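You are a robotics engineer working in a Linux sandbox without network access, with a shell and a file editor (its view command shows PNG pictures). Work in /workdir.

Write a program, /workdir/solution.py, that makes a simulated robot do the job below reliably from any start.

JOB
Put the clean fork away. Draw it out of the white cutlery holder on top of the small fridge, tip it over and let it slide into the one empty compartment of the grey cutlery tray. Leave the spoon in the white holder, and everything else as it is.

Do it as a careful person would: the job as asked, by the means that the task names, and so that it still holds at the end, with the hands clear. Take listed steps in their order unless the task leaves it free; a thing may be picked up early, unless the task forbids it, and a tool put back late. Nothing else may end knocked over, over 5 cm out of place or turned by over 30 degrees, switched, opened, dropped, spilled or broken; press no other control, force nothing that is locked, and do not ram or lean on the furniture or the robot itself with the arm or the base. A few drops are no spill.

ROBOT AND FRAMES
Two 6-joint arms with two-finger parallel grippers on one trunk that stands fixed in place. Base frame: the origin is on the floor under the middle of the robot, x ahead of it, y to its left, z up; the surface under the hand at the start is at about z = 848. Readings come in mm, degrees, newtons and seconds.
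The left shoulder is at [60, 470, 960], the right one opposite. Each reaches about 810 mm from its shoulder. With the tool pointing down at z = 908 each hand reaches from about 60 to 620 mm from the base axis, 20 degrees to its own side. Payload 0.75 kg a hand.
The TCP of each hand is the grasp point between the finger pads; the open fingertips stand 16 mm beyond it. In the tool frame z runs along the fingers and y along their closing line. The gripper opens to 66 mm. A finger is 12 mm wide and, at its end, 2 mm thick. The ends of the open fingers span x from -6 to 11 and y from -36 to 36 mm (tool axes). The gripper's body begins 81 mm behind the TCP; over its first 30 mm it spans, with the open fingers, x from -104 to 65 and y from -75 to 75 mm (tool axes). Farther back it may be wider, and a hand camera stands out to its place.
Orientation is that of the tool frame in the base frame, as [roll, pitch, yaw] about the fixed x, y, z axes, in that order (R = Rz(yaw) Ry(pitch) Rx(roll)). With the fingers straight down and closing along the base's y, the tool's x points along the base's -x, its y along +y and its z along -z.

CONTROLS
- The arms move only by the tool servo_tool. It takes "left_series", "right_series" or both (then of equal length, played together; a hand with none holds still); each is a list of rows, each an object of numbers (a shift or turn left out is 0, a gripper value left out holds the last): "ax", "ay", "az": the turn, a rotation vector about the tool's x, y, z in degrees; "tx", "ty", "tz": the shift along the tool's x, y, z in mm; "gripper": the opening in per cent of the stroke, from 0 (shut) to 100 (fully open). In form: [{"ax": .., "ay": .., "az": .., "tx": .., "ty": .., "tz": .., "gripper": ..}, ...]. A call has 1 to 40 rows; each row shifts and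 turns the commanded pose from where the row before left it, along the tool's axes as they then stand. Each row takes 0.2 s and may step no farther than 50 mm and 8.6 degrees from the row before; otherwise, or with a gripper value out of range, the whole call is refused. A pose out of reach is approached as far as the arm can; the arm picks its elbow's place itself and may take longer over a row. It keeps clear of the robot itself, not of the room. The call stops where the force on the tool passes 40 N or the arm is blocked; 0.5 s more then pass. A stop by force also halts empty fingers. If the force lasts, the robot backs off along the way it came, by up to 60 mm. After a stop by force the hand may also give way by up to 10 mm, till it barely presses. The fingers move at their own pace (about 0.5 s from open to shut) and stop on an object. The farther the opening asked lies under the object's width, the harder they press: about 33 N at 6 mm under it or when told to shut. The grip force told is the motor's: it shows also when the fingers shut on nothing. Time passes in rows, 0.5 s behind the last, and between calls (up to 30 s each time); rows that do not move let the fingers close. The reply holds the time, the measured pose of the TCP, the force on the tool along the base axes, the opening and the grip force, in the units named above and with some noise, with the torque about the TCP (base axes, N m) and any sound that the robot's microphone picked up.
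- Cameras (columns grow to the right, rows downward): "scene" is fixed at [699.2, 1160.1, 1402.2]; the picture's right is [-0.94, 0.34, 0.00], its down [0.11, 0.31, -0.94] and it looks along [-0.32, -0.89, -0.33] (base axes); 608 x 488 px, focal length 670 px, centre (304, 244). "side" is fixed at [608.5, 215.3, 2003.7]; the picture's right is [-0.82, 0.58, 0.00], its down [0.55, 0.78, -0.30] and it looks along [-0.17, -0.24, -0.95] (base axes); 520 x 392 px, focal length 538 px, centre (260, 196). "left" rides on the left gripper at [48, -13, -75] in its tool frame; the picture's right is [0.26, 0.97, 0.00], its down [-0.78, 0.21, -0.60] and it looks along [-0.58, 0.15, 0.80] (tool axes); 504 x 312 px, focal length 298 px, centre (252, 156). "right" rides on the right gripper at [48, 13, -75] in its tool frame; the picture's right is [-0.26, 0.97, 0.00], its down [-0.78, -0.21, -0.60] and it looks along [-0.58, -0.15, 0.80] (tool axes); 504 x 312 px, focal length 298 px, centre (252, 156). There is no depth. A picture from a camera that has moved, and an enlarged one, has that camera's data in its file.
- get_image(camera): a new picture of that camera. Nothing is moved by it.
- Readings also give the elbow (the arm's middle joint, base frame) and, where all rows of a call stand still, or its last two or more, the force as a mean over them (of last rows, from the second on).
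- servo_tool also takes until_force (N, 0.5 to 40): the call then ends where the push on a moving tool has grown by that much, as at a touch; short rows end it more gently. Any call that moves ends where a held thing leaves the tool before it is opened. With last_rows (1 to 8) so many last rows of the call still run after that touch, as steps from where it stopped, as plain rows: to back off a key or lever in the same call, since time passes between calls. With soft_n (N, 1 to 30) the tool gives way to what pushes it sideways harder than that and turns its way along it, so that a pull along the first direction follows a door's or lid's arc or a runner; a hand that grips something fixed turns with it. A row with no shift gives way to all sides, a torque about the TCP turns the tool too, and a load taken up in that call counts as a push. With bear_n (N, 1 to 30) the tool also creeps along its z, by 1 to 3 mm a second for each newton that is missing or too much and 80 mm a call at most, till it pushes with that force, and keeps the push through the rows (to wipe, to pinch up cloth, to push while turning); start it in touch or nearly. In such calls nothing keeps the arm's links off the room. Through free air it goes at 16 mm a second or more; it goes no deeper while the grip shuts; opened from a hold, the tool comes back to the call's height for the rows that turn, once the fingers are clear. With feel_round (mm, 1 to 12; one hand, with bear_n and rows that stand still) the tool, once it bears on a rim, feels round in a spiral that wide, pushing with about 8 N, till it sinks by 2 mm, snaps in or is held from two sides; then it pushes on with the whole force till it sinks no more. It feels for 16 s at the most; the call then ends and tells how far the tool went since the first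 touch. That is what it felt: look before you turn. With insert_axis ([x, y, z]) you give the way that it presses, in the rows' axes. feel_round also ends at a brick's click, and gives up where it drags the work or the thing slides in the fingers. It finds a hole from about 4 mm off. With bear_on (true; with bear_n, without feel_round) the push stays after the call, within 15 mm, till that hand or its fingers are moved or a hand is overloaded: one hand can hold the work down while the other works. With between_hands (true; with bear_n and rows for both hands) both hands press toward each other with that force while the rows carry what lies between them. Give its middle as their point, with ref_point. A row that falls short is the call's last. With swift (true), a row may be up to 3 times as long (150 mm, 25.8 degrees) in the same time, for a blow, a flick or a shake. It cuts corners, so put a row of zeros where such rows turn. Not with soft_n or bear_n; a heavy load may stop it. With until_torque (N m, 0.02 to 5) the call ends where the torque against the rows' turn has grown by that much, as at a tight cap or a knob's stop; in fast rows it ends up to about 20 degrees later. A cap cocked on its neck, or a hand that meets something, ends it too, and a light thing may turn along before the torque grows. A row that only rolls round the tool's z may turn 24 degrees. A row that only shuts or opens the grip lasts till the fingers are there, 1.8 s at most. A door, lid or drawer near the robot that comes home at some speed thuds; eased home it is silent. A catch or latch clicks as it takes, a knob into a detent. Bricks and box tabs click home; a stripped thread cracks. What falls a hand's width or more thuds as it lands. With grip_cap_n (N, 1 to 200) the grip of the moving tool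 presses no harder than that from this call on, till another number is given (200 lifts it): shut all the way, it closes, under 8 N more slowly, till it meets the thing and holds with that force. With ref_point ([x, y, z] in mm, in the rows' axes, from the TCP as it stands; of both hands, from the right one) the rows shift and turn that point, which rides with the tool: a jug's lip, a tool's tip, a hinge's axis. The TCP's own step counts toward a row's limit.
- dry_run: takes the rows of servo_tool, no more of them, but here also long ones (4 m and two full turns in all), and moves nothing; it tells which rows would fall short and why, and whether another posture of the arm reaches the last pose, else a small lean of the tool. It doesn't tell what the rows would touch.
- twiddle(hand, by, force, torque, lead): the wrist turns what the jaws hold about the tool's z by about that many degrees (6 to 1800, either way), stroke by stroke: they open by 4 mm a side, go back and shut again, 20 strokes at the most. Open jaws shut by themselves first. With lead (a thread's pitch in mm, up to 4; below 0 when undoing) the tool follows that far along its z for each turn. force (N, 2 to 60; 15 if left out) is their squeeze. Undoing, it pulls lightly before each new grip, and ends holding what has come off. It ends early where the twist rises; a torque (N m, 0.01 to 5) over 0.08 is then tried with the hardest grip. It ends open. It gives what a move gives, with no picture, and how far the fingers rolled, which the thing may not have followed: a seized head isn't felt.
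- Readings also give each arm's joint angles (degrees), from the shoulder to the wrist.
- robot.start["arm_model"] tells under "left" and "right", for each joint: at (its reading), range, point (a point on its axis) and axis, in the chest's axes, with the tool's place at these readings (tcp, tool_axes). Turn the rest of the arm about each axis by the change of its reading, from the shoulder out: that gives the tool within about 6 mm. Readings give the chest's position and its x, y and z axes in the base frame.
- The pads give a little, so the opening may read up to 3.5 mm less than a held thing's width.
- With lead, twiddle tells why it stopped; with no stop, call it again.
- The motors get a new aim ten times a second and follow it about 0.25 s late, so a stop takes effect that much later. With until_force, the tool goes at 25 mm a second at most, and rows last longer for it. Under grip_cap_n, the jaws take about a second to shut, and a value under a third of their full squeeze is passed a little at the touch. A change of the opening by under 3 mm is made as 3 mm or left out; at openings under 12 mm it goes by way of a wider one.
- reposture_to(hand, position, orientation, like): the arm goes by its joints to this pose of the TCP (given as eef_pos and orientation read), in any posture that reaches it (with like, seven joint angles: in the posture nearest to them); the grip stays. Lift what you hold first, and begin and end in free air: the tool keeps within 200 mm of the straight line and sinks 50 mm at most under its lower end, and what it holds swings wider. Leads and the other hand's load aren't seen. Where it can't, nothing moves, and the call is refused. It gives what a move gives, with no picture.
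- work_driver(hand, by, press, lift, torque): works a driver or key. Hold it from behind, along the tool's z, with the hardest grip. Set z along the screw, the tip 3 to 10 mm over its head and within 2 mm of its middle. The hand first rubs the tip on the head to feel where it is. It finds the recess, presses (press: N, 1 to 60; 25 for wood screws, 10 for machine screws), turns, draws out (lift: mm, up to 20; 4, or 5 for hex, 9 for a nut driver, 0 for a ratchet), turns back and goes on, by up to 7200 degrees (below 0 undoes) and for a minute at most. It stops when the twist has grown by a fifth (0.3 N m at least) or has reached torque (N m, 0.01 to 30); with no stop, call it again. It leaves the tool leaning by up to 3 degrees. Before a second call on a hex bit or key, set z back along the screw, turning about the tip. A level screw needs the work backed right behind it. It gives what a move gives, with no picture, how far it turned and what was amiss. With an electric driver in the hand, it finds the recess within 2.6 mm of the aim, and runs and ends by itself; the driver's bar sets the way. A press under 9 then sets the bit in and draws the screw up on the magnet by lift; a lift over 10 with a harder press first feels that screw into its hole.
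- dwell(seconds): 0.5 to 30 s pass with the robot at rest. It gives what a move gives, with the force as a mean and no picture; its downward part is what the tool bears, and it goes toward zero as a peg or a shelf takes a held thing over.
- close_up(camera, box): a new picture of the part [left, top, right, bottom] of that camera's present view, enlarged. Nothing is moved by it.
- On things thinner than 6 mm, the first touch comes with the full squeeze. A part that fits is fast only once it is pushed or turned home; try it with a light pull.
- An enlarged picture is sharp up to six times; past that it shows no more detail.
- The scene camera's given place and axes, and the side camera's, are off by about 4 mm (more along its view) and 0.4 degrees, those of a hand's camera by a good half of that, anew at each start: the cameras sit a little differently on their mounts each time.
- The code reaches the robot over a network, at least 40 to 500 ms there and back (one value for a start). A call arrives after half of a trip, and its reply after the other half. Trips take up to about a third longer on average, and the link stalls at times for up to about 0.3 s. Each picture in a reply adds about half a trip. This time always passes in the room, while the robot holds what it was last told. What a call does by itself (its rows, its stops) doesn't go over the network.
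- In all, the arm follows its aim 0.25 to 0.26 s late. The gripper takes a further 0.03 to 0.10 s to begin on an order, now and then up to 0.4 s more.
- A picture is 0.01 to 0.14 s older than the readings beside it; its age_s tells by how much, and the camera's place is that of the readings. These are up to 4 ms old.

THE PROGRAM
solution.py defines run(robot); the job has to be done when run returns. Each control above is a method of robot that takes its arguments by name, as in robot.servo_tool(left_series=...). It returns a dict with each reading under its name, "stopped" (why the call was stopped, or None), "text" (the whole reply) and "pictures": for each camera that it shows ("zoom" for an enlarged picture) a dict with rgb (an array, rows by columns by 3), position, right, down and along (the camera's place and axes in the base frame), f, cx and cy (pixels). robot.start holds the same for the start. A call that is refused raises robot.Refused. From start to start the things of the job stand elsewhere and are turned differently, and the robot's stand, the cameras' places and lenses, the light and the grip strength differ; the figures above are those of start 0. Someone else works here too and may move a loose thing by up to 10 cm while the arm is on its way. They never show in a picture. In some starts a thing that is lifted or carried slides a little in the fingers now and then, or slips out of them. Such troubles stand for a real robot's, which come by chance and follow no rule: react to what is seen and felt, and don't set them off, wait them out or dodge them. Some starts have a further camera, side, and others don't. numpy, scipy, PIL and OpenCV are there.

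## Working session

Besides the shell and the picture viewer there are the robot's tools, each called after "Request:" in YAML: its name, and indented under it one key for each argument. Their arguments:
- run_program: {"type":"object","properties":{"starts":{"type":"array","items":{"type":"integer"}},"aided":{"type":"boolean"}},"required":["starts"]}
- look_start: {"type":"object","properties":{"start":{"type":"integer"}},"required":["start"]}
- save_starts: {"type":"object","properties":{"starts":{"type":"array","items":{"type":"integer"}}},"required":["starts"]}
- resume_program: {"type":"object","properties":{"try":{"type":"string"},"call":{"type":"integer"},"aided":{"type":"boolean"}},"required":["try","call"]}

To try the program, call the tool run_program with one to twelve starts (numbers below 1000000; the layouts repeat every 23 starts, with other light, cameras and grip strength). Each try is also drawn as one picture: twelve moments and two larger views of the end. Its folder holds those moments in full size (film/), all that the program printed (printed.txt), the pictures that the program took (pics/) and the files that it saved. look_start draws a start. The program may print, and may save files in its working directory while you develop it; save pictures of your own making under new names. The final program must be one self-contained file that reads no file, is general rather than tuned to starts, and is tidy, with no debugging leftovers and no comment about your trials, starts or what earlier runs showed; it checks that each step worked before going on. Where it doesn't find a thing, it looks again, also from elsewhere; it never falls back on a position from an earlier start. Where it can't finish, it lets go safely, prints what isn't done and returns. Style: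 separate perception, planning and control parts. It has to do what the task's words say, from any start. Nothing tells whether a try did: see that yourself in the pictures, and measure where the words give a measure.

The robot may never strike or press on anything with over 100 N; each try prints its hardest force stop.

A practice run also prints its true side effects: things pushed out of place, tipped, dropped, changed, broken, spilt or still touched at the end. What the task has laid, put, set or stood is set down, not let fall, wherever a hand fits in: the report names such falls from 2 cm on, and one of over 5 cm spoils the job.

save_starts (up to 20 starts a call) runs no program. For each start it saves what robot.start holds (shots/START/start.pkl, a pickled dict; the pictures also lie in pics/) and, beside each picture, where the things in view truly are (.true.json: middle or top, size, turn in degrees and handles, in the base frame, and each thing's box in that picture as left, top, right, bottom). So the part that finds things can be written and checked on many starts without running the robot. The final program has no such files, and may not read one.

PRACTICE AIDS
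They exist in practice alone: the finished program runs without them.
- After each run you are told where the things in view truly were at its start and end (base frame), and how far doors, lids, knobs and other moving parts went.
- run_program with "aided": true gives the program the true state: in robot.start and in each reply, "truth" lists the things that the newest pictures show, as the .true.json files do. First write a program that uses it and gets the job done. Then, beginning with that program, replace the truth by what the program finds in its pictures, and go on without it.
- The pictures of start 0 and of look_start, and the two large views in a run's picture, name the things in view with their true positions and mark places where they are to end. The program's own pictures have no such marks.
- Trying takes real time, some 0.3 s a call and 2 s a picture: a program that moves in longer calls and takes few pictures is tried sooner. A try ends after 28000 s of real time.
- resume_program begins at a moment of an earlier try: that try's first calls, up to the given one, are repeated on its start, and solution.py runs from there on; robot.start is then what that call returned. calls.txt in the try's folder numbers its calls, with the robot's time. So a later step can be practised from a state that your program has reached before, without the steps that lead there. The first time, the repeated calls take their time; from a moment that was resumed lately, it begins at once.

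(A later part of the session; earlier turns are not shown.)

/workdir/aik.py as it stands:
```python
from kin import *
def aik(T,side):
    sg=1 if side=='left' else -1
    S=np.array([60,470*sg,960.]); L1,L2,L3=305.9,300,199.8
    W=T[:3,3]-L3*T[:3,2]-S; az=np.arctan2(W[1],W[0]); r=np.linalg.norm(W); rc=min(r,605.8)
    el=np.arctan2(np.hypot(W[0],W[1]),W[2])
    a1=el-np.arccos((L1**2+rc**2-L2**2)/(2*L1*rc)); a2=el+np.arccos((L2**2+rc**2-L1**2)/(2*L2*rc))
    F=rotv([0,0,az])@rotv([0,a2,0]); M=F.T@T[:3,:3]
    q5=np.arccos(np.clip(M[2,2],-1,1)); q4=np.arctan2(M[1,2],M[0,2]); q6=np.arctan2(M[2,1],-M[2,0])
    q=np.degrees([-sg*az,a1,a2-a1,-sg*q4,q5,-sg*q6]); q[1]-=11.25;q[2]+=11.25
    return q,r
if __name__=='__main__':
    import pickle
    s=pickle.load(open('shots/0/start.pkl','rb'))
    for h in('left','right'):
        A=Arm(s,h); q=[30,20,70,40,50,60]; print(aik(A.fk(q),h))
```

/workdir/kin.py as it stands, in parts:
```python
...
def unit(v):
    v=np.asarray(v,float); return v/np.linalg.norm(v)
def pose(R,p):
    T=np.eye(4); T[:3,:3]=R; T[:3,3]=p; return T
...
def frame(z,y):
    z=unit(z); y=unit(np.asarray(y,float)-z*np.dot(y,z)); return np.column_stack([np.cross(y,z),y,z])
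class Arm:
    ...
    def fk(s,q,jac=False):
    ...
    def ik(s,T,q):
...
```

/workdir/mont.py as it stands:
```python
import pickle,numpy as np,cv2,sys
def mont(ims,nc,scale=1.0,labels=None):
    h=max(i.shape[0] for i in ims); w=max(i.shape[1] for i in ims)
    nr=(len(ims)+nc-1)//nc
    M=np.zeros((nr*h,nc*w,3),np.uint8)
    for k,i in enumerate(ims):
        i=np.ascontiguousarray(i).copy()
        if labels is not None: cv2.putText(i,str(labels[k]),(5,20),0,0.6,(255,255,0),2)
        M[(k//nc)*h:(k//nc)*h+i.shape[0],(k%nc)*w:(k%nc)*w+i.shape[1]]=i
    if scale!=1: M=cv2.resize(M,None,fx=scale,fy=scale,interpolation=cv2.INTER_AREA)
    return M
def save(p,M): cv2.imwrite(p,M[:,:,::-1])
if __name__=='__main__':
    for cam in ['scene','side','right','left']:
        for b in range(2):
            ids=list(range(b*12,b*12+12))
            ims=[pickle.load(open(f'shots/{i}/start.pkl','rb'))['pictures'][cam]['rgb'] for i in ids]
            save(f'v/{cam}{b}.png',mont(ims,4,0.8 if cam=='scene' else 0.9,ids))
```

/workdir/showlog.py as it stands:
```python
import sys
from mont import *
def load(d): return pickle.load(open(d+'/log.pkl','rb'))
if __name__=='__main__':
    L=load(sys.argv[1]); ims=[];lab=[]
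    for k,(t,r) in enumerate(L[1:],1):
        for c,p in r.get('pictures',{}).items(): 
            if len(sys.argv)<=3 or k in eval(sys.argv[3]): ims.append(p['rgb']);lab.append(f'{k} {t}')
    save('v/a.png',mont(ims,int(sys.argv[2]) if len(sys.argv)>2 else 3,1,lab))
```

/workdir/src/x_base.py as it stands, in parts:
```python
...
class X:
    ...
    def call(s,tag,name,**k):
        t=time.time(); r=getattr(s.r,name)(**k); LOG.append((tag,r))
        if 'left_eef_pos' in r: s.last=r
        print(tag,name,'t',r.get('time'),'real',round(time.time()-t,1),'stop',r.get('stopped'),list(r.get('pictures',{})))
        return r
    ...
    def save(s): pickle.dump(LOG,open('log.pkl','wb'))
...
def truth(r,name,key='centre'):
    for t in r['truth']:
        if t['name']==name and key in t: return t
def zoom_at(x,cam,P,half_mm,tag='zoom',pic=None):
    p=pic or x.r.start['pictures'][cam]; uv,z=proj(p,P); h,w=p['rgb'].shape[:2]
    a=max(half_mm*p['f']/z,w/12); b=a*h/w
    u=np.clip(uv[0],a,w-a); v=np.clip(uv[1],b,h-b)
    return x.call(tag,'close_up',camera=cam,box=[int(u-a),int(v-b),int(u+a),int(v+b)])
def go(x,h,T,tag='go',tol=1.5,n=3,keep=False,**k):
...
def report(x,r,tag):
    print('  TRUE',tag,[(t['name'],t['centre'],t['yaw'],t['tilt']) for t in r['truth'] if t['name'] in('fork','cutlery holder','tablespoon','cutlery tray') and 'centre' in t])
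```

Request:
run_program:
  starts: [19]
  aided: true

```text
start 19: the program ran to its end; ended at 51 s after 55 calls; force stops 0; side effects: none; picture: runs/007_start19/film.png
truly, at the start (base frame, mm): fork middle [535.0, 136.0, 947.0], turned 160.0 degrees; cutlery tray top [574.0, -122.0, 854.0], turned 90.0 degrees; tablespoon middle [533.0, 95.0, 951.0], turned -175.0 degrees; cutlery holder middle [541.0, 110.0, 917.0], turned 90.0 degrees; bottle opener middle [399.0, -250.0, 866.0], turned 94.0 degrees; teaspoon middle [515.0, -1.0, 861.0], turned -180.0 degrees; spoon middle [561.0, -197.0, 863.0], turned 179.0 degrees; cutlery tray middle [541.0, -170.0, 870.0], turned 90.0 degrees; spoon middle [591.0, -240.0, 863.0], turned -179.0 degrees; spoon middle [575.0, -278.0, 885.0], turned 89.0 degrees; teaspoon middle [631.0, -52.0, 861.0], turned -180.0 degrees; teaspoon middle [633.0, -22.0, 861.0], turned -180.0 degrees
truly, at the end (base frame, mm): fork middle [540.0, -106.0, 861.0], turned 0.0 degrees; cutlery tray top [574.0, -122.0, 854.0], turned 90.0 degrees; tablespoon middle [533.0, 95.0, 951.0], turned -175.0 degrees; bottle opener middle [399.0, -250.0, 866.0], turned 94.0 degrees; spoon middle [561.0, -197.0, 863.0], turned 179.0 degrees; cutlery tray middle [541.0, -170.0, 870.0], turned 90.0 degrees; teaspoon middle [515.0, -1.0, 861.0], turned -180.0 degrees; spoon middle [591.0, -240.0, 863.0], turned -179.0 degrees; spoon middle [575.0, -278.0, 885.0], turned 89.0 degrees; teaspoon middle [631.0, -52.0, 861.0], turned -180.0 degrees; teaspoon middle [633.0, -22.0, 861.0], turned -180.0 degrees; cutlery holder middle [541.0, 111.0, 917.0], turned 89.0 degrees
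, -16.5, 0.4] 0.7 33.2
   over final [ 0.7  0.3  0.2  0.4  0.2 -0.1]
  TRUE over [('fork', [545.0, -113.0, 957.0], -6.0, 92), ('tablespoon', [533.0, 95.0, 951.0], -175.0, 64), ('cutlery tray', [541.0, -170.0, 870.0], 90.0, 0), ('cutlery holder', [541.0, 111.0, 917.0], 89.0, 0)]
img get_image t None real 0.7 stop None ['right']
  TRUE over [('fork', [545.0, -113.0, 957.0], -6.0, 92), ('tablespoon', [533.0, 95.0, 951.0], -175.0, 64), ('cutlery tray', [541.0, -170.0, 870.0], 90.0, 0), ('cutlery holder', [541.0, 111.0, 917.0], 89.0, 0)]
down servo_tool t 45.0 real 2.0 stop None []
   err [ 1.5  0.9  7.6  0.7 -0.1 -0.4] [43.5, 35.6, 0.0, 74.8, -21.0, 52.4, 54.4] [4.0, 3.6, 6.7] 0.7 32.7
down+ servo_tool t 45.9 real 1.2 stop None []
   err [ 1.4  0.7  8.4  0.8  0.1 -0.4] [43.6, 36.1, 0.0, 75.3, -21.4, 52.0, 54.4] [4.7, 2.8, 5.0] 0.7 32.6
   down final [-0.1 -0.2  0.8  0.1  0.2 -0.1]
  TRUE down [('fork', [543.0, -110.0, 879.0], -5.0, 92), ('tablespoon', [533.0, 95.0, 951.0], -175.0, 64), ('cutlery tray', [541.0, -170.0, 870.0], 90.0, 0), ('cutlery holder', [541.0, 111.0, 917.0], 89.0, 0)]
img get_image t None real 0.6 stop None ['right']
  TRUE down [('fork', [543.0, -111.0, 878.0], -5.0, 92), ('tablespoon', [533.0, 95.0, 951.0], -175.0, 64), ('cutlery tray', [541.0, -170.0, 870.0], 90.0, 0), ('cutlery holder', [541.0, 111.0, 917.0], 89.0, 0)]
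zoom close_up t None real 0.9 stop None ['zoom']
open servo_tool t 47.3 real 0.9 stop None []
   err [ 1.5  0.7  7.1  0.8  0.2 -0.3] [43.6, 36.1, 0.0, 75.4, -21.5, 51.9, 54.3] [3.3, 4.0, 5.0] 29.6 0.0
  TRUE open [('fork', [541.0, -105.0, 861.0], -4.0, 178), ('tablespoon', [533.0, 95.0, 951.0], -175.0, 64), ('cutlery tray', [541.0, -170.0, 870.0], 90.0, 0), ('cutlery holder', [541.0, 111.0, 917.0], 89.0, 0)]
up servo_tool t 48.9 real 1.3 stop None []
   err [  2.7  -2.9 -20.1  -1.5   1.5  -0.3] [47.0, 25.9, 0.0, 75.1, -19.9, 65.0, 53.1] [-0.4, -2.5, -9.4] 29.6 0.2
   up final [  2.7  -2.9 -20.1  -1.5   1.5  -0.3]
look servo_tool t 50.6 real 1.0 stop None []
   err [  1.3   0.4 -11.1  -0.9   1.    0.2] [43.5, 25.1, 0.0, 63.6, 0.0, 92.6, 43.3] [-6.9, -5.5, -9.6] 65.7 0.1
   look final [  1.3   0.4 -11.1  -0.9   1.    0.2]
img get_image t None real 1.0 stop None ['right']
  TRUE end [('fork', [540.0, -106.0, 861.0], 0.0, 178), ('tablespoon', [533.0, 95.0, 951.0], -175.0, 64), ('cutlery tray', [541.0, -170.0, 870.0], 90.0, 0), ('cutlery holder', [541.0, 111.0, 917.0], 89.0, 0)]
zoom close_up t None real 0.6 stop None ['zoom']
```

```bash
cd /workdir; grep -E "TRUE|final|shut|open" -A0 runs/007_start19/printed.txt | sed -E "s/, \('tablespoon.*//; s/servo_tool//" | cut -c1-170 | uniq | head -50; python3 - <<'E'
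from showlog import *
L=load('runs/007_start19'); print([(k,t) for k,(t,r) in enumerate(L) if r.get('pictures')])
ks=[k for k,(t,r) in enumerate(L) if r.get('pictures')]
ims=[(k,list(L[k][1]['pictures'].values())[0]['rgb']) for k in ks[5:]]
ims=[(k,cv2.resize(i,(int(i.shape[1]*312/i.shape[0]),312))) for k,i in ims]
save('v/a.png',mont([i for k,i in ims],4,1,[k for k,i in ims]))
E
```

```text
  TRUE start [('fork', [535.0, 136.0, 947.0], 160.0, 66)
--
   L100 final [-1.4  0.3  5.5 -0.1 -0.5 -0.6]
--
  TRUE L100 [('fork', [535.0, 136.0, 947.0], 160.0, 66)
--
   L40 final [-0.3 -0.9 -0.3 -0.1  0.  -0.1]
--
  TRUE L40 [('fork', [535.0, 136.0, 947.0], 160.0, 66)
--
   L0 final [ 1.2 -0.6 -1.4  0.1  0.   0. ]
--
  TRUE L0 [('fork', [535.0, 136.0, 947.0], 160.0, 66)
shut  t 13.0 real 0.9 stop None []
--
  TRUE shut [('fork', [539.0, 136.0, 948.0], 158.0, 68)
--
   lift final [  3.1  -0.7 -18.7   0.4   2.    0.4]
  TRUE lift [('fork', [526.0, 140.0, 999.0], 155.0, 71)
--
   lift final [ 1.2 -1.3  0.6  0.  -0.  -0. ]
  TRUE lift [('fork', [518.0, 140.0, 1145.0], 159.0, 68)
--
   carry final [ 1.4 -1.6 -8.1  0.3  0.5 -0.2]
  TRUE carry [('fork', [502.0, -44.0, 1092.0], 30.0, 143)
--
  TRUE hand [('fork', [502.0, -44.0, 1091.0], 30.0, 143)
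--
   view final [-3.5 -3.1  2.7 -0.   0.7 -0.2]
--
  TRUE view [('fork', [502.0, -44.0, 1091.0], 30.0, 143)
--
   view final [  3.7   2.2 -11.5  -0.8   1.4  -0.3]
--
  TRUE view [('fork', [502.0, -44.0, 1091.0], 30.0, 143)
--
   view final [ 2.6  0.5 -8.1 -1.   0.8 -0.6]
--
  TRUE view [('fork', [502.0, -45.0, 1091.0], 30.0, 143)
--
   pre final [ 0.2 -0.2 -0.3 -0.1  0.3 -0. ]
--
  TRUE pre [('fork', [502.0, -45.0, 1091.0], 30.0, 143)
--
   in final [ 0.4  0.9 -0.4  0.3  0.1 -0.3]
--
  TRUE in [('fork', [502.0, -45.0, 1091.0], 30.0, 143)
--
shut  t 34.5 real 1.0 stop None []
--
[(0, 'start'), (3, 'img'), (6, 'img'), (11, 'img'), (18, 'img'), (19, 'zoom'), (20, 'zoom'), (22, 'img'), (23, 'zoom'), (25, 'img'), (26, 'zoom'), (28, 'img'), (29, 'zoom'), (32, 'img'), (34, 'img'), (35, 'zoom'), (36, 'zoom'), (38, 'img'), (40, 'img'), (42, 'img'), (46, 'img'), (49, 'img'), (50, 'zoom'), (54, 'img'), (55, 'zoom')]
```

View /workdir/v/a.png

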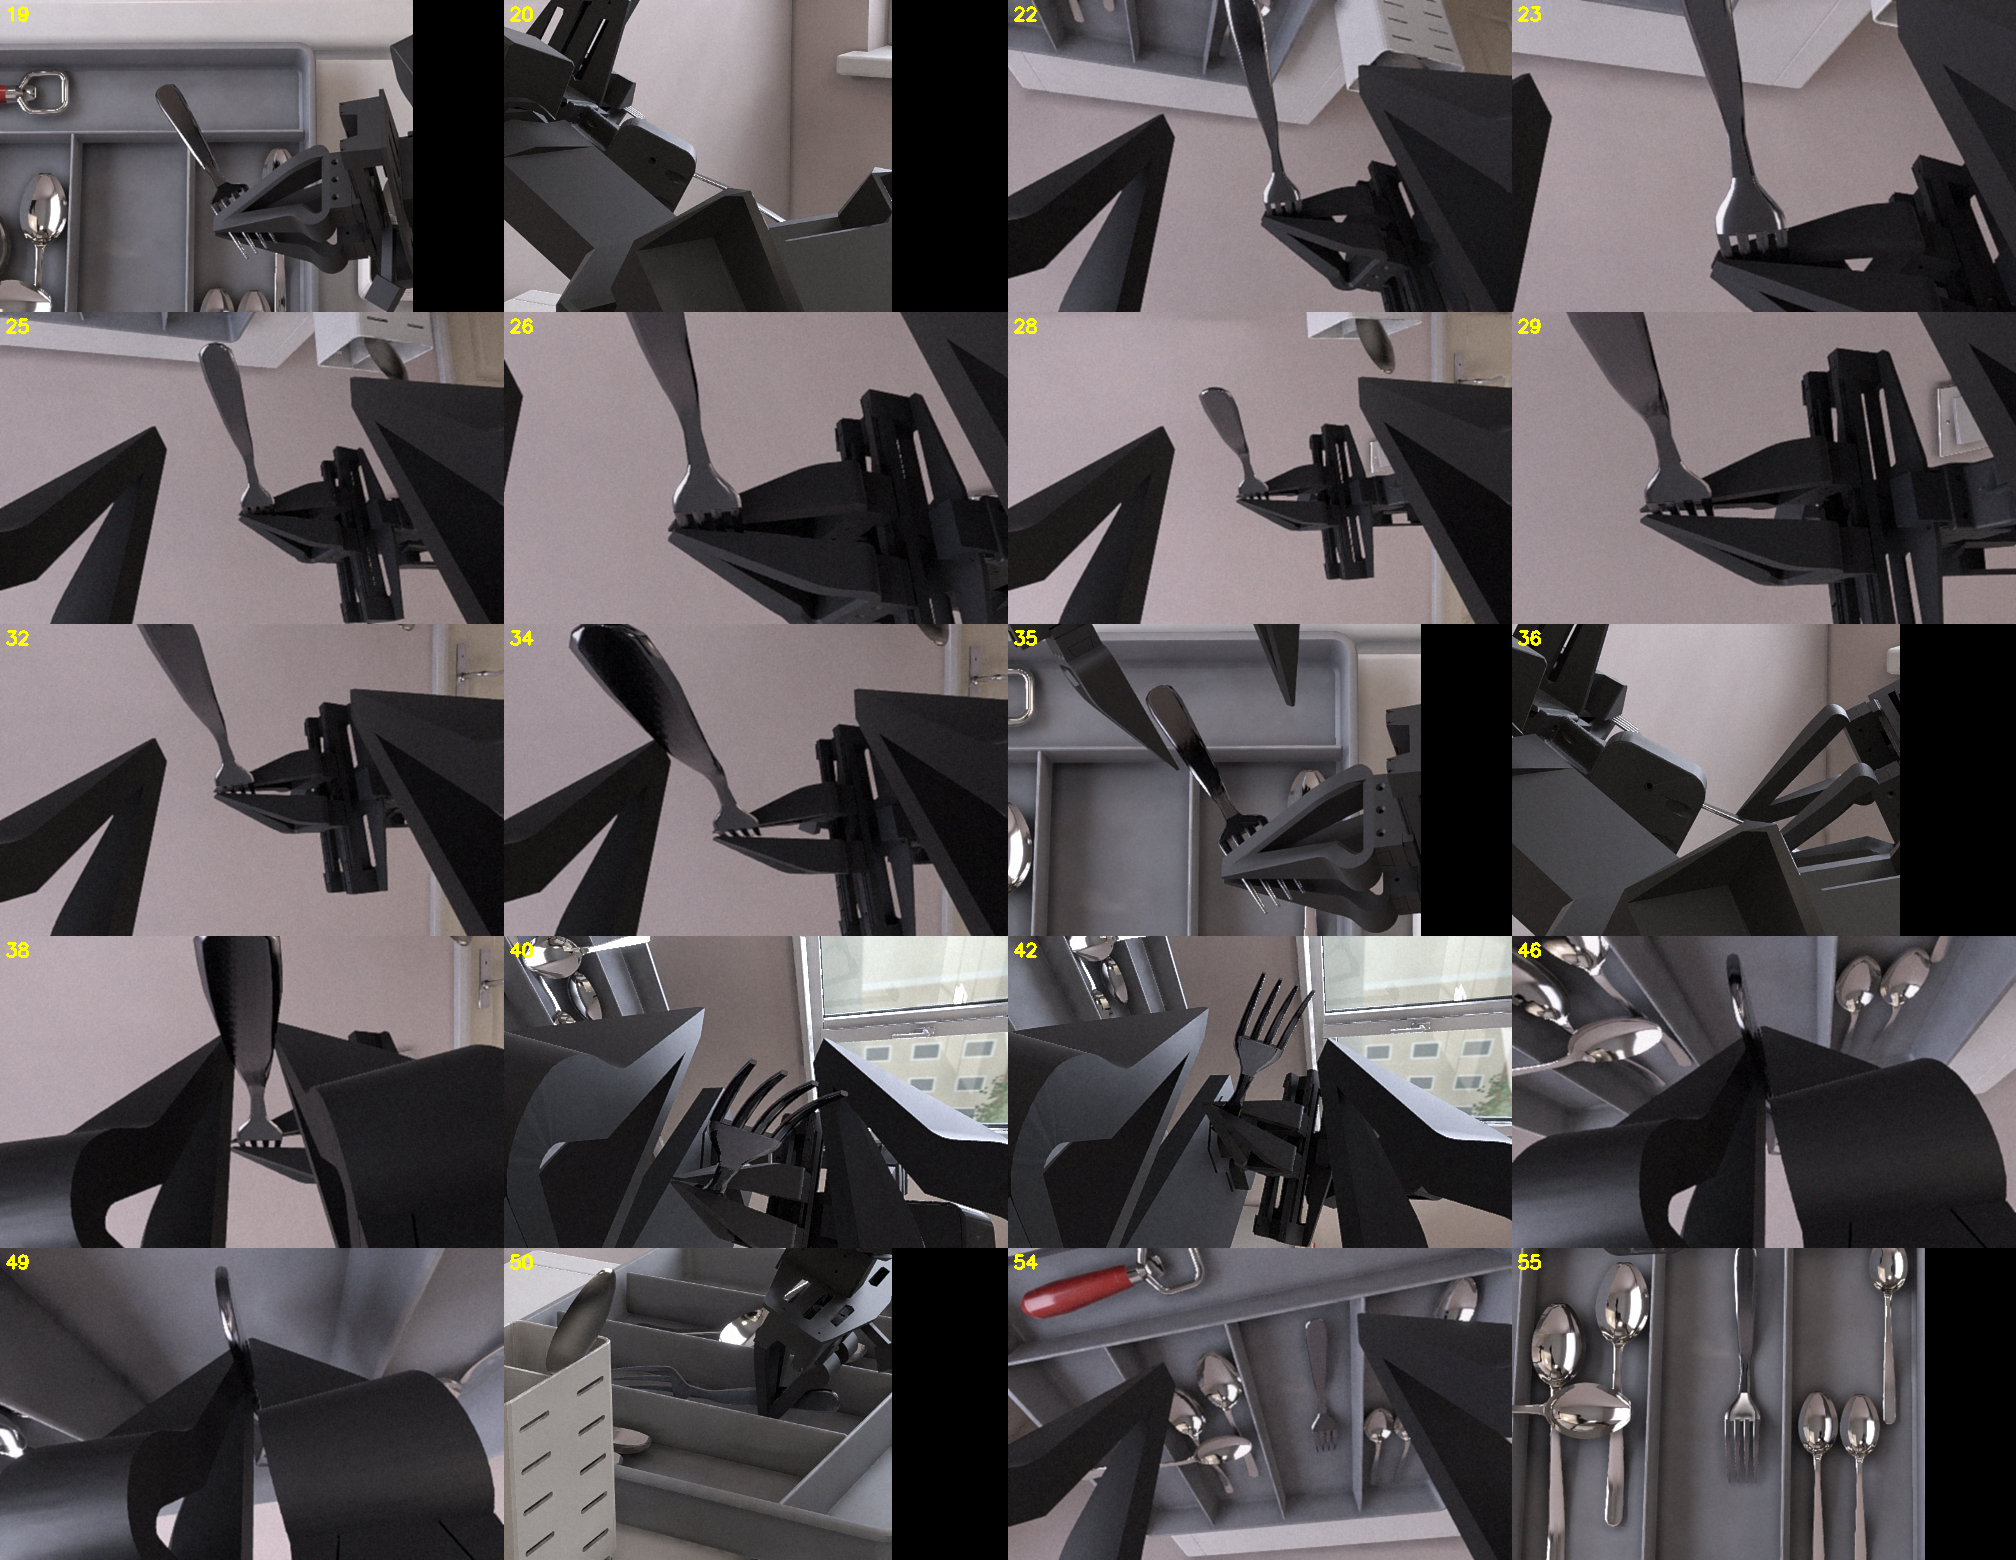

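```bash
cd /workdir; grep -A3 -E "^shut|^open|^back" runs/007_start19/printed.txt | sed -E "s/, \('tablespoon.*//; s/servo_tool//" | cut -c1-150 | sed -n 6,22p; sed -n 15,19p runs/007_start19/calls.txt
cat > src/e4.py <<'E'
def cam_pose_tool(h):
    s=1 if h=='left' else -1
    R=Rot.from_matrix(np.column_stack([[.26*s,.97,0],[-.78,.21*s,-.6],[-.58,.15*s,.8]])).as_matrix()
    return pose(R,[48,-13*s,-75])
def look(h,P,along,down,dist):
    al=unit(along); dn=unit(down-al*(al@down))
    return pose(np.column_stack([np.cross(dn,al),dn,al]),P-al*dist)@np.linalg.inv(cam_pose_tool(h))
def run(robot):
    x=X(robot)
    try:
        r=go(x,'left',pose(frame((.1,-.99,-.12),(-1,0,0)),[500,0,1190]),'show',n=0)
        r=x.call('img','get_image',camera='side'); report(x,r,'hand')
        c=np.array(truth(r,'fork')['centre']); up=np.array([0,0,1.])
        for al,d in(((1,0.0,0),190),((.7,.7,0),190),((0.1,1,0),190),((-.1,1,0),190)):
            r=go(x,'right',look('right',c,al,up,d),'view',n=1)
            r=x.call('img','get_image',camera='right'); report(x,r,'view'); p=r['pictures']['right']
            for dz in(-50,0,50): zoom_at(x,'right',c+[0,0,dz],65,pic=p)
    finally: x.save()
E
cat kin.py src/x_base.py src/e4.py > solution.py
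python3 - <<'E'
from aik import *
np.set_printoptions(precision=0,suppress=True)
exec(open('src/e4.py').read())
for al in((1,0.0,0),(.7,.7,0),(0.1,1,0),(-.1,1,0)): print(aik(look('right',np.array([505,-10,1130]),al,np.array([0,0,1.]),190),'right'))
print(aik(pose(frame((.1,-.99,-.12),(-1,0,0)),[500,0,1190]),'left'))
E
```

```text
shut  t 34.5 real 1.0 stop None []
   err [  4.7 -10.2   0.    1.3   0.8  -1.8] [51.9, 14.1, 0.0, 90.6, -58.7, 29.0, 66.2] [-5.4, -12.5, 0.6] 14.3 33.7
  TRUE shut [('fork', [501.0, -36.0, 1092.0], 22.0, 142)
img get_image t None real 0.8 stop None ['right']
open  t 35.7 real 1.0 stop None []
   err [  6.1   0.9 -11.9   0.7   0.8   0.3] [32.6, 45.2, 0.0, 37.2, 70.2, 55.7, 171.5] [3.4, -1.7, -0.6] 39.8 0.0
  TRUE open [('fork', [489.0, -29.0, 1097.0], 23.0, 93)
img get_image t None real 1.1 stop None ['left']
back  t 37.3 real 1.1 stop None []
   err [  8.6  -4.7 -17.3   0.8   1.5   0.4] [26.9, 34.3, 0.0, 55.2, 75.8, 59.0, 162.3] [22.3, -12.6, 3.1] 39.8 0.1
  TRUE back [('fork', [490.0, -28.0, 1097.0], 24.0, 92)
img get_image t None real 0.8 stop None ['left']
back  t 39.5 real 1.5 stop None []
   err [  5.9  -0.6 -10.    0.1   1.3   0.4] [11.3, 9.5, 0.0, 85.1, 79.7, 73.2, 152.8] [16.6, -4.6, 3.8] 39.8 0.0
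over  t 41.8 real 2.3 stop None []
   err [-4.8 -1.3  1.3  0.2  0.1  0.2] [43.9, 30.6, 0.0, 69.3, -18.9, 62.8, 49.9] [-17.8, -17.8, 0.1] 0.7 32.9
--
15 18.1 s servo_tool
16 21.5 s servo_tool
17 22.6 s servo_tool
18 22.7 s get_image
19 22.9 s close_up
(array([ 68.,  30.,  50., -49.,  79.,  53.]), np.float64(571.60610565435))
(array([ 47.,   4.,  88.,  -3.,  35., -12.]), np.float64(474.5009903709316))
(array([ 26.,  22.,  63.,  47.,  69., -81.]), np.float64(544.8636019100594))
(array([ 23.,  35.,  41.,  50.,  85., -83.]), np.float64(585.6298478530557))
(array([ 33.,  30.,  55.,  78.,  52., 101.]), np.float64(561.4840694350064))
```

Request:
resume_program:
  try: "007_start19"
  call: 17
  aided: true

```text
start 19: the program ran to its end; ended at 40 s after 26 calls; force stops 0; side effects: table fork is still touched; picture: runs/008_start19/film.png
truly, at the start (base frame, mm): fork middle [535.0, 136.0, 947.0], turned 160.0 degrees; cutlery tray top [574.0, -122.0, 854.0], turned 90.0 degrees; tablespoon middle [533.0, 95.0, 951.0], turned -175.0 degrees; cutlery holder middle [541.0, 110.0, 917.0], turned 90.0 degrees; bottle opener middle [399.0, -250.0, 866.0], turned 94.0 degrees; teaspoon middle [515.0, -1.0, 861.0], turned -180.0 degrees; spoon middle [561.0, -197.0, 863.0], turned 179.0 degrees; cutlery tray middle [541.0, -170.0, 870.0], turned 90.0 degrees; spoon middle [591.0, -240.0, 863.0], turned -179.0 degrees; spoon middle [575.0, -278.0, 885.0], turned 89.0 degrees; teaspoon middle [631.0, -52.0, 861.0], turned -180.0 degrees; teaspoon middle [633.0, -22.0, 861.0], turned -180.0 degrees
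truly, at the end (base frame, mm): fork middle [516.0, -21.0, 1123.0], turned 118.0 degrees; cutlery tray top [574.0, -122.0, 854.0], turned 90.0 degrees; tablespoon middle [533.0, 95.0, 951.0], turned -175.0 degrees; cutlery tray middle [541.0, -170.0, 870.0], turned 90.0 degrees; spoon middle [561.0, -197.0, 863.0], turned 179.0 degrees; spoon middle [575.0, -278.0, 885.0], turned 89.0 degrees; teaspoon middle [631.0, -52.0, 861.0], turned -180.0 degrees; teaspoon middle [515.0, -1.0, 861.0], turned -180.0 degrees; spoon middle [591.0, -240.0, 863.0], turned -179.0 degrees; teaspoon middle [633.0, -22.0, 861.0], turned -180.0 degrees; cutlery holder middle [541.0, 111.0, 917.0], turned 89.0 degrees; bottle opener middle [399.0, -250.0, 866.0], turned 94.0 degrees
tlery tray', [541.0, -170.0, 870.0], 90.0, 0)]
zoom close_up t None real 0.6 stop None ['zoom']
zoom close_up t None real 0.6 stop None ['zoom']
zoom close_up t None real 0.7 stop None ['zoom']
view servo_tool t 32.0 real 2.1 stop None []
   err [  2.    2.6 -11.5  -0.8   1.   -0.1] [44.0, 5.5, 0.0, 89.6, 1.2, 33.1, -16.4] [14.1, 14.0, 5.5] 66.0 0.1
view+ servo_tool t 32.9 real 0.7 stop None []
   err [  2.2   2.  -13.   -0.6   1.4   0. ] [43.7, 4.2, 0.0, 89.8, 2.2, 32.9, -17.3] [8.2, 10.6, 1.7] 66.0 0.0
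   view final [ 0.3 -0.6 -1.4  0.2  0.4  0.1]
img get_image t None real 0.8 stop None ['right']
  TRUE view [('fork', [517.0, -22.0, 1121.0], 118.0, 83), ('tablespoon', [533.0, 95.0, 951.0], -175.0, 64), ('cutlery tray', [541.0, -170.0, 870.0], 90.0, 0), ('cutlery holder', [541.0, 111.0, 917.0], 89.0, 0)]
zoom close_up t None real 0.6 stop None ['zoom']
zoom close_up t None real 0.6 stop None ['zoom']
zoom close_up t None real 0.8 stop None ['zoom']
view servo_tool t 35.6 real 2.0 stop None []
   err [-1.8 -2.1  0.8  0.5  0.2 -0.5] [23.4, 22.2, 0.0, 64.2, 48.7, 68.9, -83.2] [-20.4, -8.8, -9.4] 66.0 0.0
view+ servo_tool t 36.8 real 1.0 stop None []
   err [-0.6 -3.2  1.6  0.4  0.1  0.1] [23.4, 23.6, 0.0, 61.7, 48.1, 70.4, -83.2] [-23.6, -10.0, -9.4] 66.0 0.0
   view final [ 1.2 -1.1  0.9 -0.1 -0.1  0.6]
img get_image t None real 0.8 stop None ['right']
  TRUE view [('fork', [516.0, -21.0, 1122.0], 118.0, 83), ('tablespoon', [533.0, 95.0, 951.0], -175.0, 64), ('cutlery tray', [541.0, -170.0, 870.0], 90.0, 0), ('cutlery holder', [541.0, 111.0, 917.0], 89.0, 0)]
zoom close_up t None real 0.6 stop None ['zoom']
zoom close_up t None real 0.6 stop None ['zoom']
zoom close_up t None real 0.6 stop None ['zoom']
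view servo_tool t 38.6 real 0.9 stop None []
   err [ 0.9 -1.2  1.1  0.1  0.3 -0.4] [21.2, 36.7, 0.0, 39.7, 50.8, 85.7, -84.4] [-28.6, -9.5, -11.9] 66.0 0.0
view+ servo_tool t 39.5 real 1.0 stop None []
   err [ 1.2 -1.8  2.3  0.6  0.3 -0.3] [21.1, 37.0, 0.0, 39.4, 51.1, 86.0, -85.0] [-21.2, -7.9, -8.1] 66.0 0.1
   view final [ 0.4 -0.6  1.3  0.4  0.   0.1]
img get_image t None real 0.6 stop None ['right']
  TRUE view [('fork', [516.0, -21.0, 1122.0], 118.0, 83), ('tablespoon', [533.0, 95.0, 951.0], -175.0, 64), ('cutlery tray', [541.0, -170.0, 870.0], 90.0, 0), ('cutlery holder', [541.0, 111.0, 917.0], 89.0, 0)]
zoom close_up t None real 0.6 stop None ['zoom']
zoom close_up t None real 0.5 stop None ['zoom']
zoom close_up t None real 0.6 stop None ['zoom']
```

```bash
cd /workdir; python3 - <<'E'
from showlog import *
L=load('runs/008_start19')
ks=[k for k,(t,r) in enumerate(L) if k and r.get('pictures') and 'side' not in r['pictures']]
ims=[(k,list(L[k][1]['pictures'].values())[0]['rgb']) for k in ks]
save('v/a.png',mont([i for k,i in ims],4,1,[k for k,i in ims]))
E
```

```text
(no output)
```

View /workdir/v/a.png

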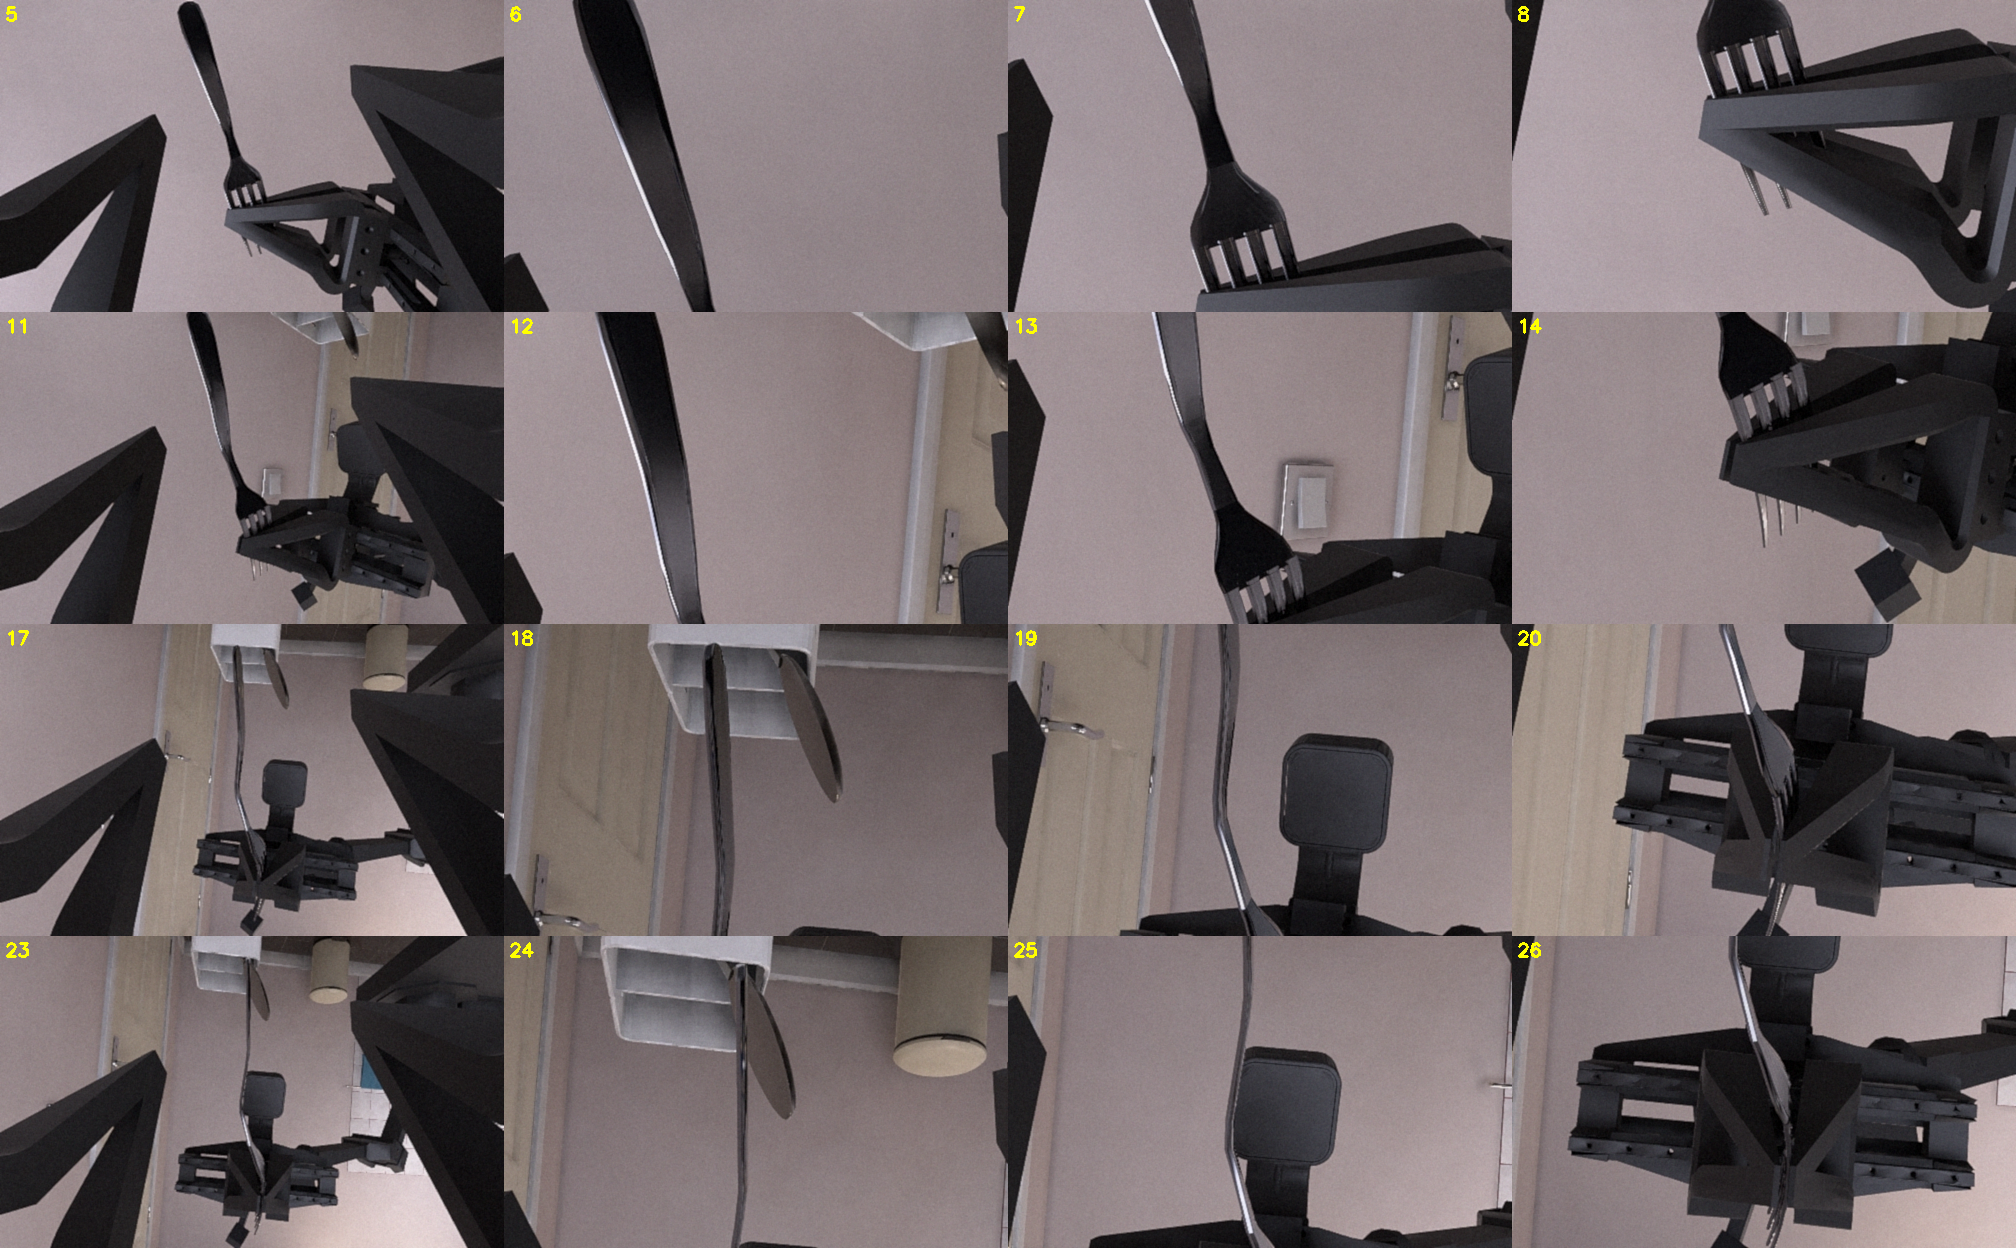

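```bash
cd /workdir; cat > t6.py <<'E'
from showlog import *; from kin import *
np.set_printoptions(precision=1,suppress=True,linewidth=170,floatmode='fixed')
L=load('runs/007_start19'); s=L[0][1]; A={h:Arm(s,h) for h in('left','right')}
prev={h:np.array(s[h+'_joint angles'])[A[h].k] for h in A}
for t,r in L[1:]:
    if 'time' not in r: continue
    for h in A:
        q=np.array(r[h+'_joint angles'])[A[h].k]
        if r.get('hand')==h:
            qc,e=A[h].ik(r['cmd'],q); M=A[h].fk(q)
            print(h[0],t.ljust(7),'dq',q-prev[h],'cmd-q',qc-q,'fk',M[:3,3]-r[h+'_eef_pos'])
        prev[h]=q
E
python3 t6.py
```

```text
l L100    dq [-24.8  17.5  17.9  76.5 -32.1  29.6] cmd-q [ 0.1  0.4  0.4  0.1 -0.6 -0.1] fk [ 0.1 -0.2  0.1]
l L40     dq [ 7.2  6.2  0.3  4.8 -8.0 -4.8] cmd-q [ 0.2  0.6 -0.0 -0.1 -0.4 -0.5] fk [-0.2 -0.1  0.1]
l L40+    dq [ 0.3  0.7  0.0  0.1 -0.3 -0.6] cmd-q [ 0.0  0.6 -0.1 -0.3 -0.3 -0.2] fk [-0.4 -0.3  0.1]
l L0      dq [ 4.3  3.4 -2.6  1.7 -3.9 -0.1] cmd-q [ 0.2  0.3 -0.4 -0.2 -0.5  0.3] fk [-0.2  0.4 -0.3]
l L0+     dq [ 0.2  0.0 -0.3  0.0 -0.3  0.6] cmd-q [ 0.1  0.0 -0.3 -0.1 -0.4  0.1] fk [-0.2  0.1 -0.1]
l L0+     dq [ 0.0  0.0 -0.3  0.0 -0.1  0.6] cmd-q [ 0.0 -0.2  0.0 -0.1 -0.3 -0.6] fk [ 0.1 -0.1  0.6]
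l L0+     dq [ 0.0  0.0  0.0  0.0  0.0 -0.7] cmd-q [-0.0 -0.5  0.3  0.1 -0.1 -0.6] fk [-0.0 -0.1  0.5]
l lift    dq [ 0.0 -6.0 -1.3 -4.2  1.3 10.9] cmd-q [-0.1 -1.7 -0.7 -0.5  0.4  0.3] fk [-0.5 -0.4  0.0]
l lift    dq [  2.1 -14.1  -0.1   0.9 -11.4  13.5] cmd-q [ 0.5 -1.4 -0.6 -0.4 -0.4  0.3] fk [-0.2 -0.4  0.7]
l lift+   dq [ 0.6 -1.1 -1.3 -0.6 -0.4  0.6] cmd-q [ 0.4 -1.7 -0.2 -0.3 -0.4  0.0] fk [ 0.0 -0.2  0.6]
l carry   dq [ 12.1  38.8 -51.6 -10.1   4.1  93.9] cmd-q [ 0.4 -0.7  1.6  0.7 -0.5 -1.2] fk [-0.4 -0.5  0.5]
l carry+  dq [ 0.4  0.3  1.1  0.8 -0.3 -1.2] cmd-q [ 0.4 -1.5  1.7  0.6 -0.7 -1.0] fk [ 0.1 -0.1  0.3]
r view    dq [ -8.1   9.3 -19.1 -14.0 -13.8 -36.8] cmd-q [ 0.1  0.5  0.1 -0.5 -1.0 -0.0] fk [-0.0 -0.2  0.9]
r view    dq [  4.5 -16.0  37.2 -17.4 -34.2  17.9] cmd-q [ 0.4 -1.6  0.8 -1.1 -0.5  0.6] fk [-0.1  0.2  0.7]
r view    dq [  2.9  -4.7  19.7 -35.4 -16.1  35.8] cmd-q [ 0.1 -1.1  0.5 -1.1 -0.6  0.9] fk [-0.2 -0.3  0.2]
r pre     dq [ -3.9   5.4 -11.4   8.4  -1.5 -11.5] cmd-q [-0.1  1.1 -1.2 -0.1 -0.2 -0.0] fk [ 0.1 -0.6  0.7]
r pre+    dq [-0.1  1.1 -1.3  0.5  0.0 -0.5] cmd-q [-0.1  1.1 -1.1 -0.5 -0.4  0.2] fk [-0.3 -0.1  0.4]
r in      dq [-2.2  6.4 -5.2 -0.9 -2.5  0.5] cmd-q [-0.1  0.8 -1.0 -0.3 -0.4 -0.4] fk [-0.3 -0.0  0.2]
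r over    dq [ -8.8  16.4 -21.1  39.9  33.9 -15.2] cmd-q [-0.2  1.1 -1.5 -0.2  0.4 -0.2] fk [-0.4  0.5  0.2]
r over+   dq [-0.4  1.2 -1.9  0.4  0.6 -0.4] cmd-q [-0.0  1.0 -1.2 -0.7  0.3  0.0] fk [-0.1  0.2  0.3]
r down    dq [  0.0   3.8   7.4  -2.5 -11.0   4.9] cmd-q [ 0.2  0.6  0.6 -0.8 -0.5  0.3] fk [-0.2  0.2  0.6]
r down+   dq [ 0.1  0.5  0.5 -0.4 -0.4  0.0] cmd-q [ 0.2  0.6  0.7 -1.0 -0.7  0.5] fk [-0.0  0.3  0.1]
r up      dq [  3.4 -10.2  -0.3   1.6  13.1  -1.2] cmd-q [ 0.4 -2.0 -0.3 -0.1  0.2  0.2] fk [-0.6  0.1 -0.1]
r look    dq [ -3.5  -0.8 -11.5  19.9  27.6  -9.8] cmd-q [ 0.1 -1.3  0.1  0.0 -0.1  0.3] fk [ 0.4 -0.4  1.0]
```

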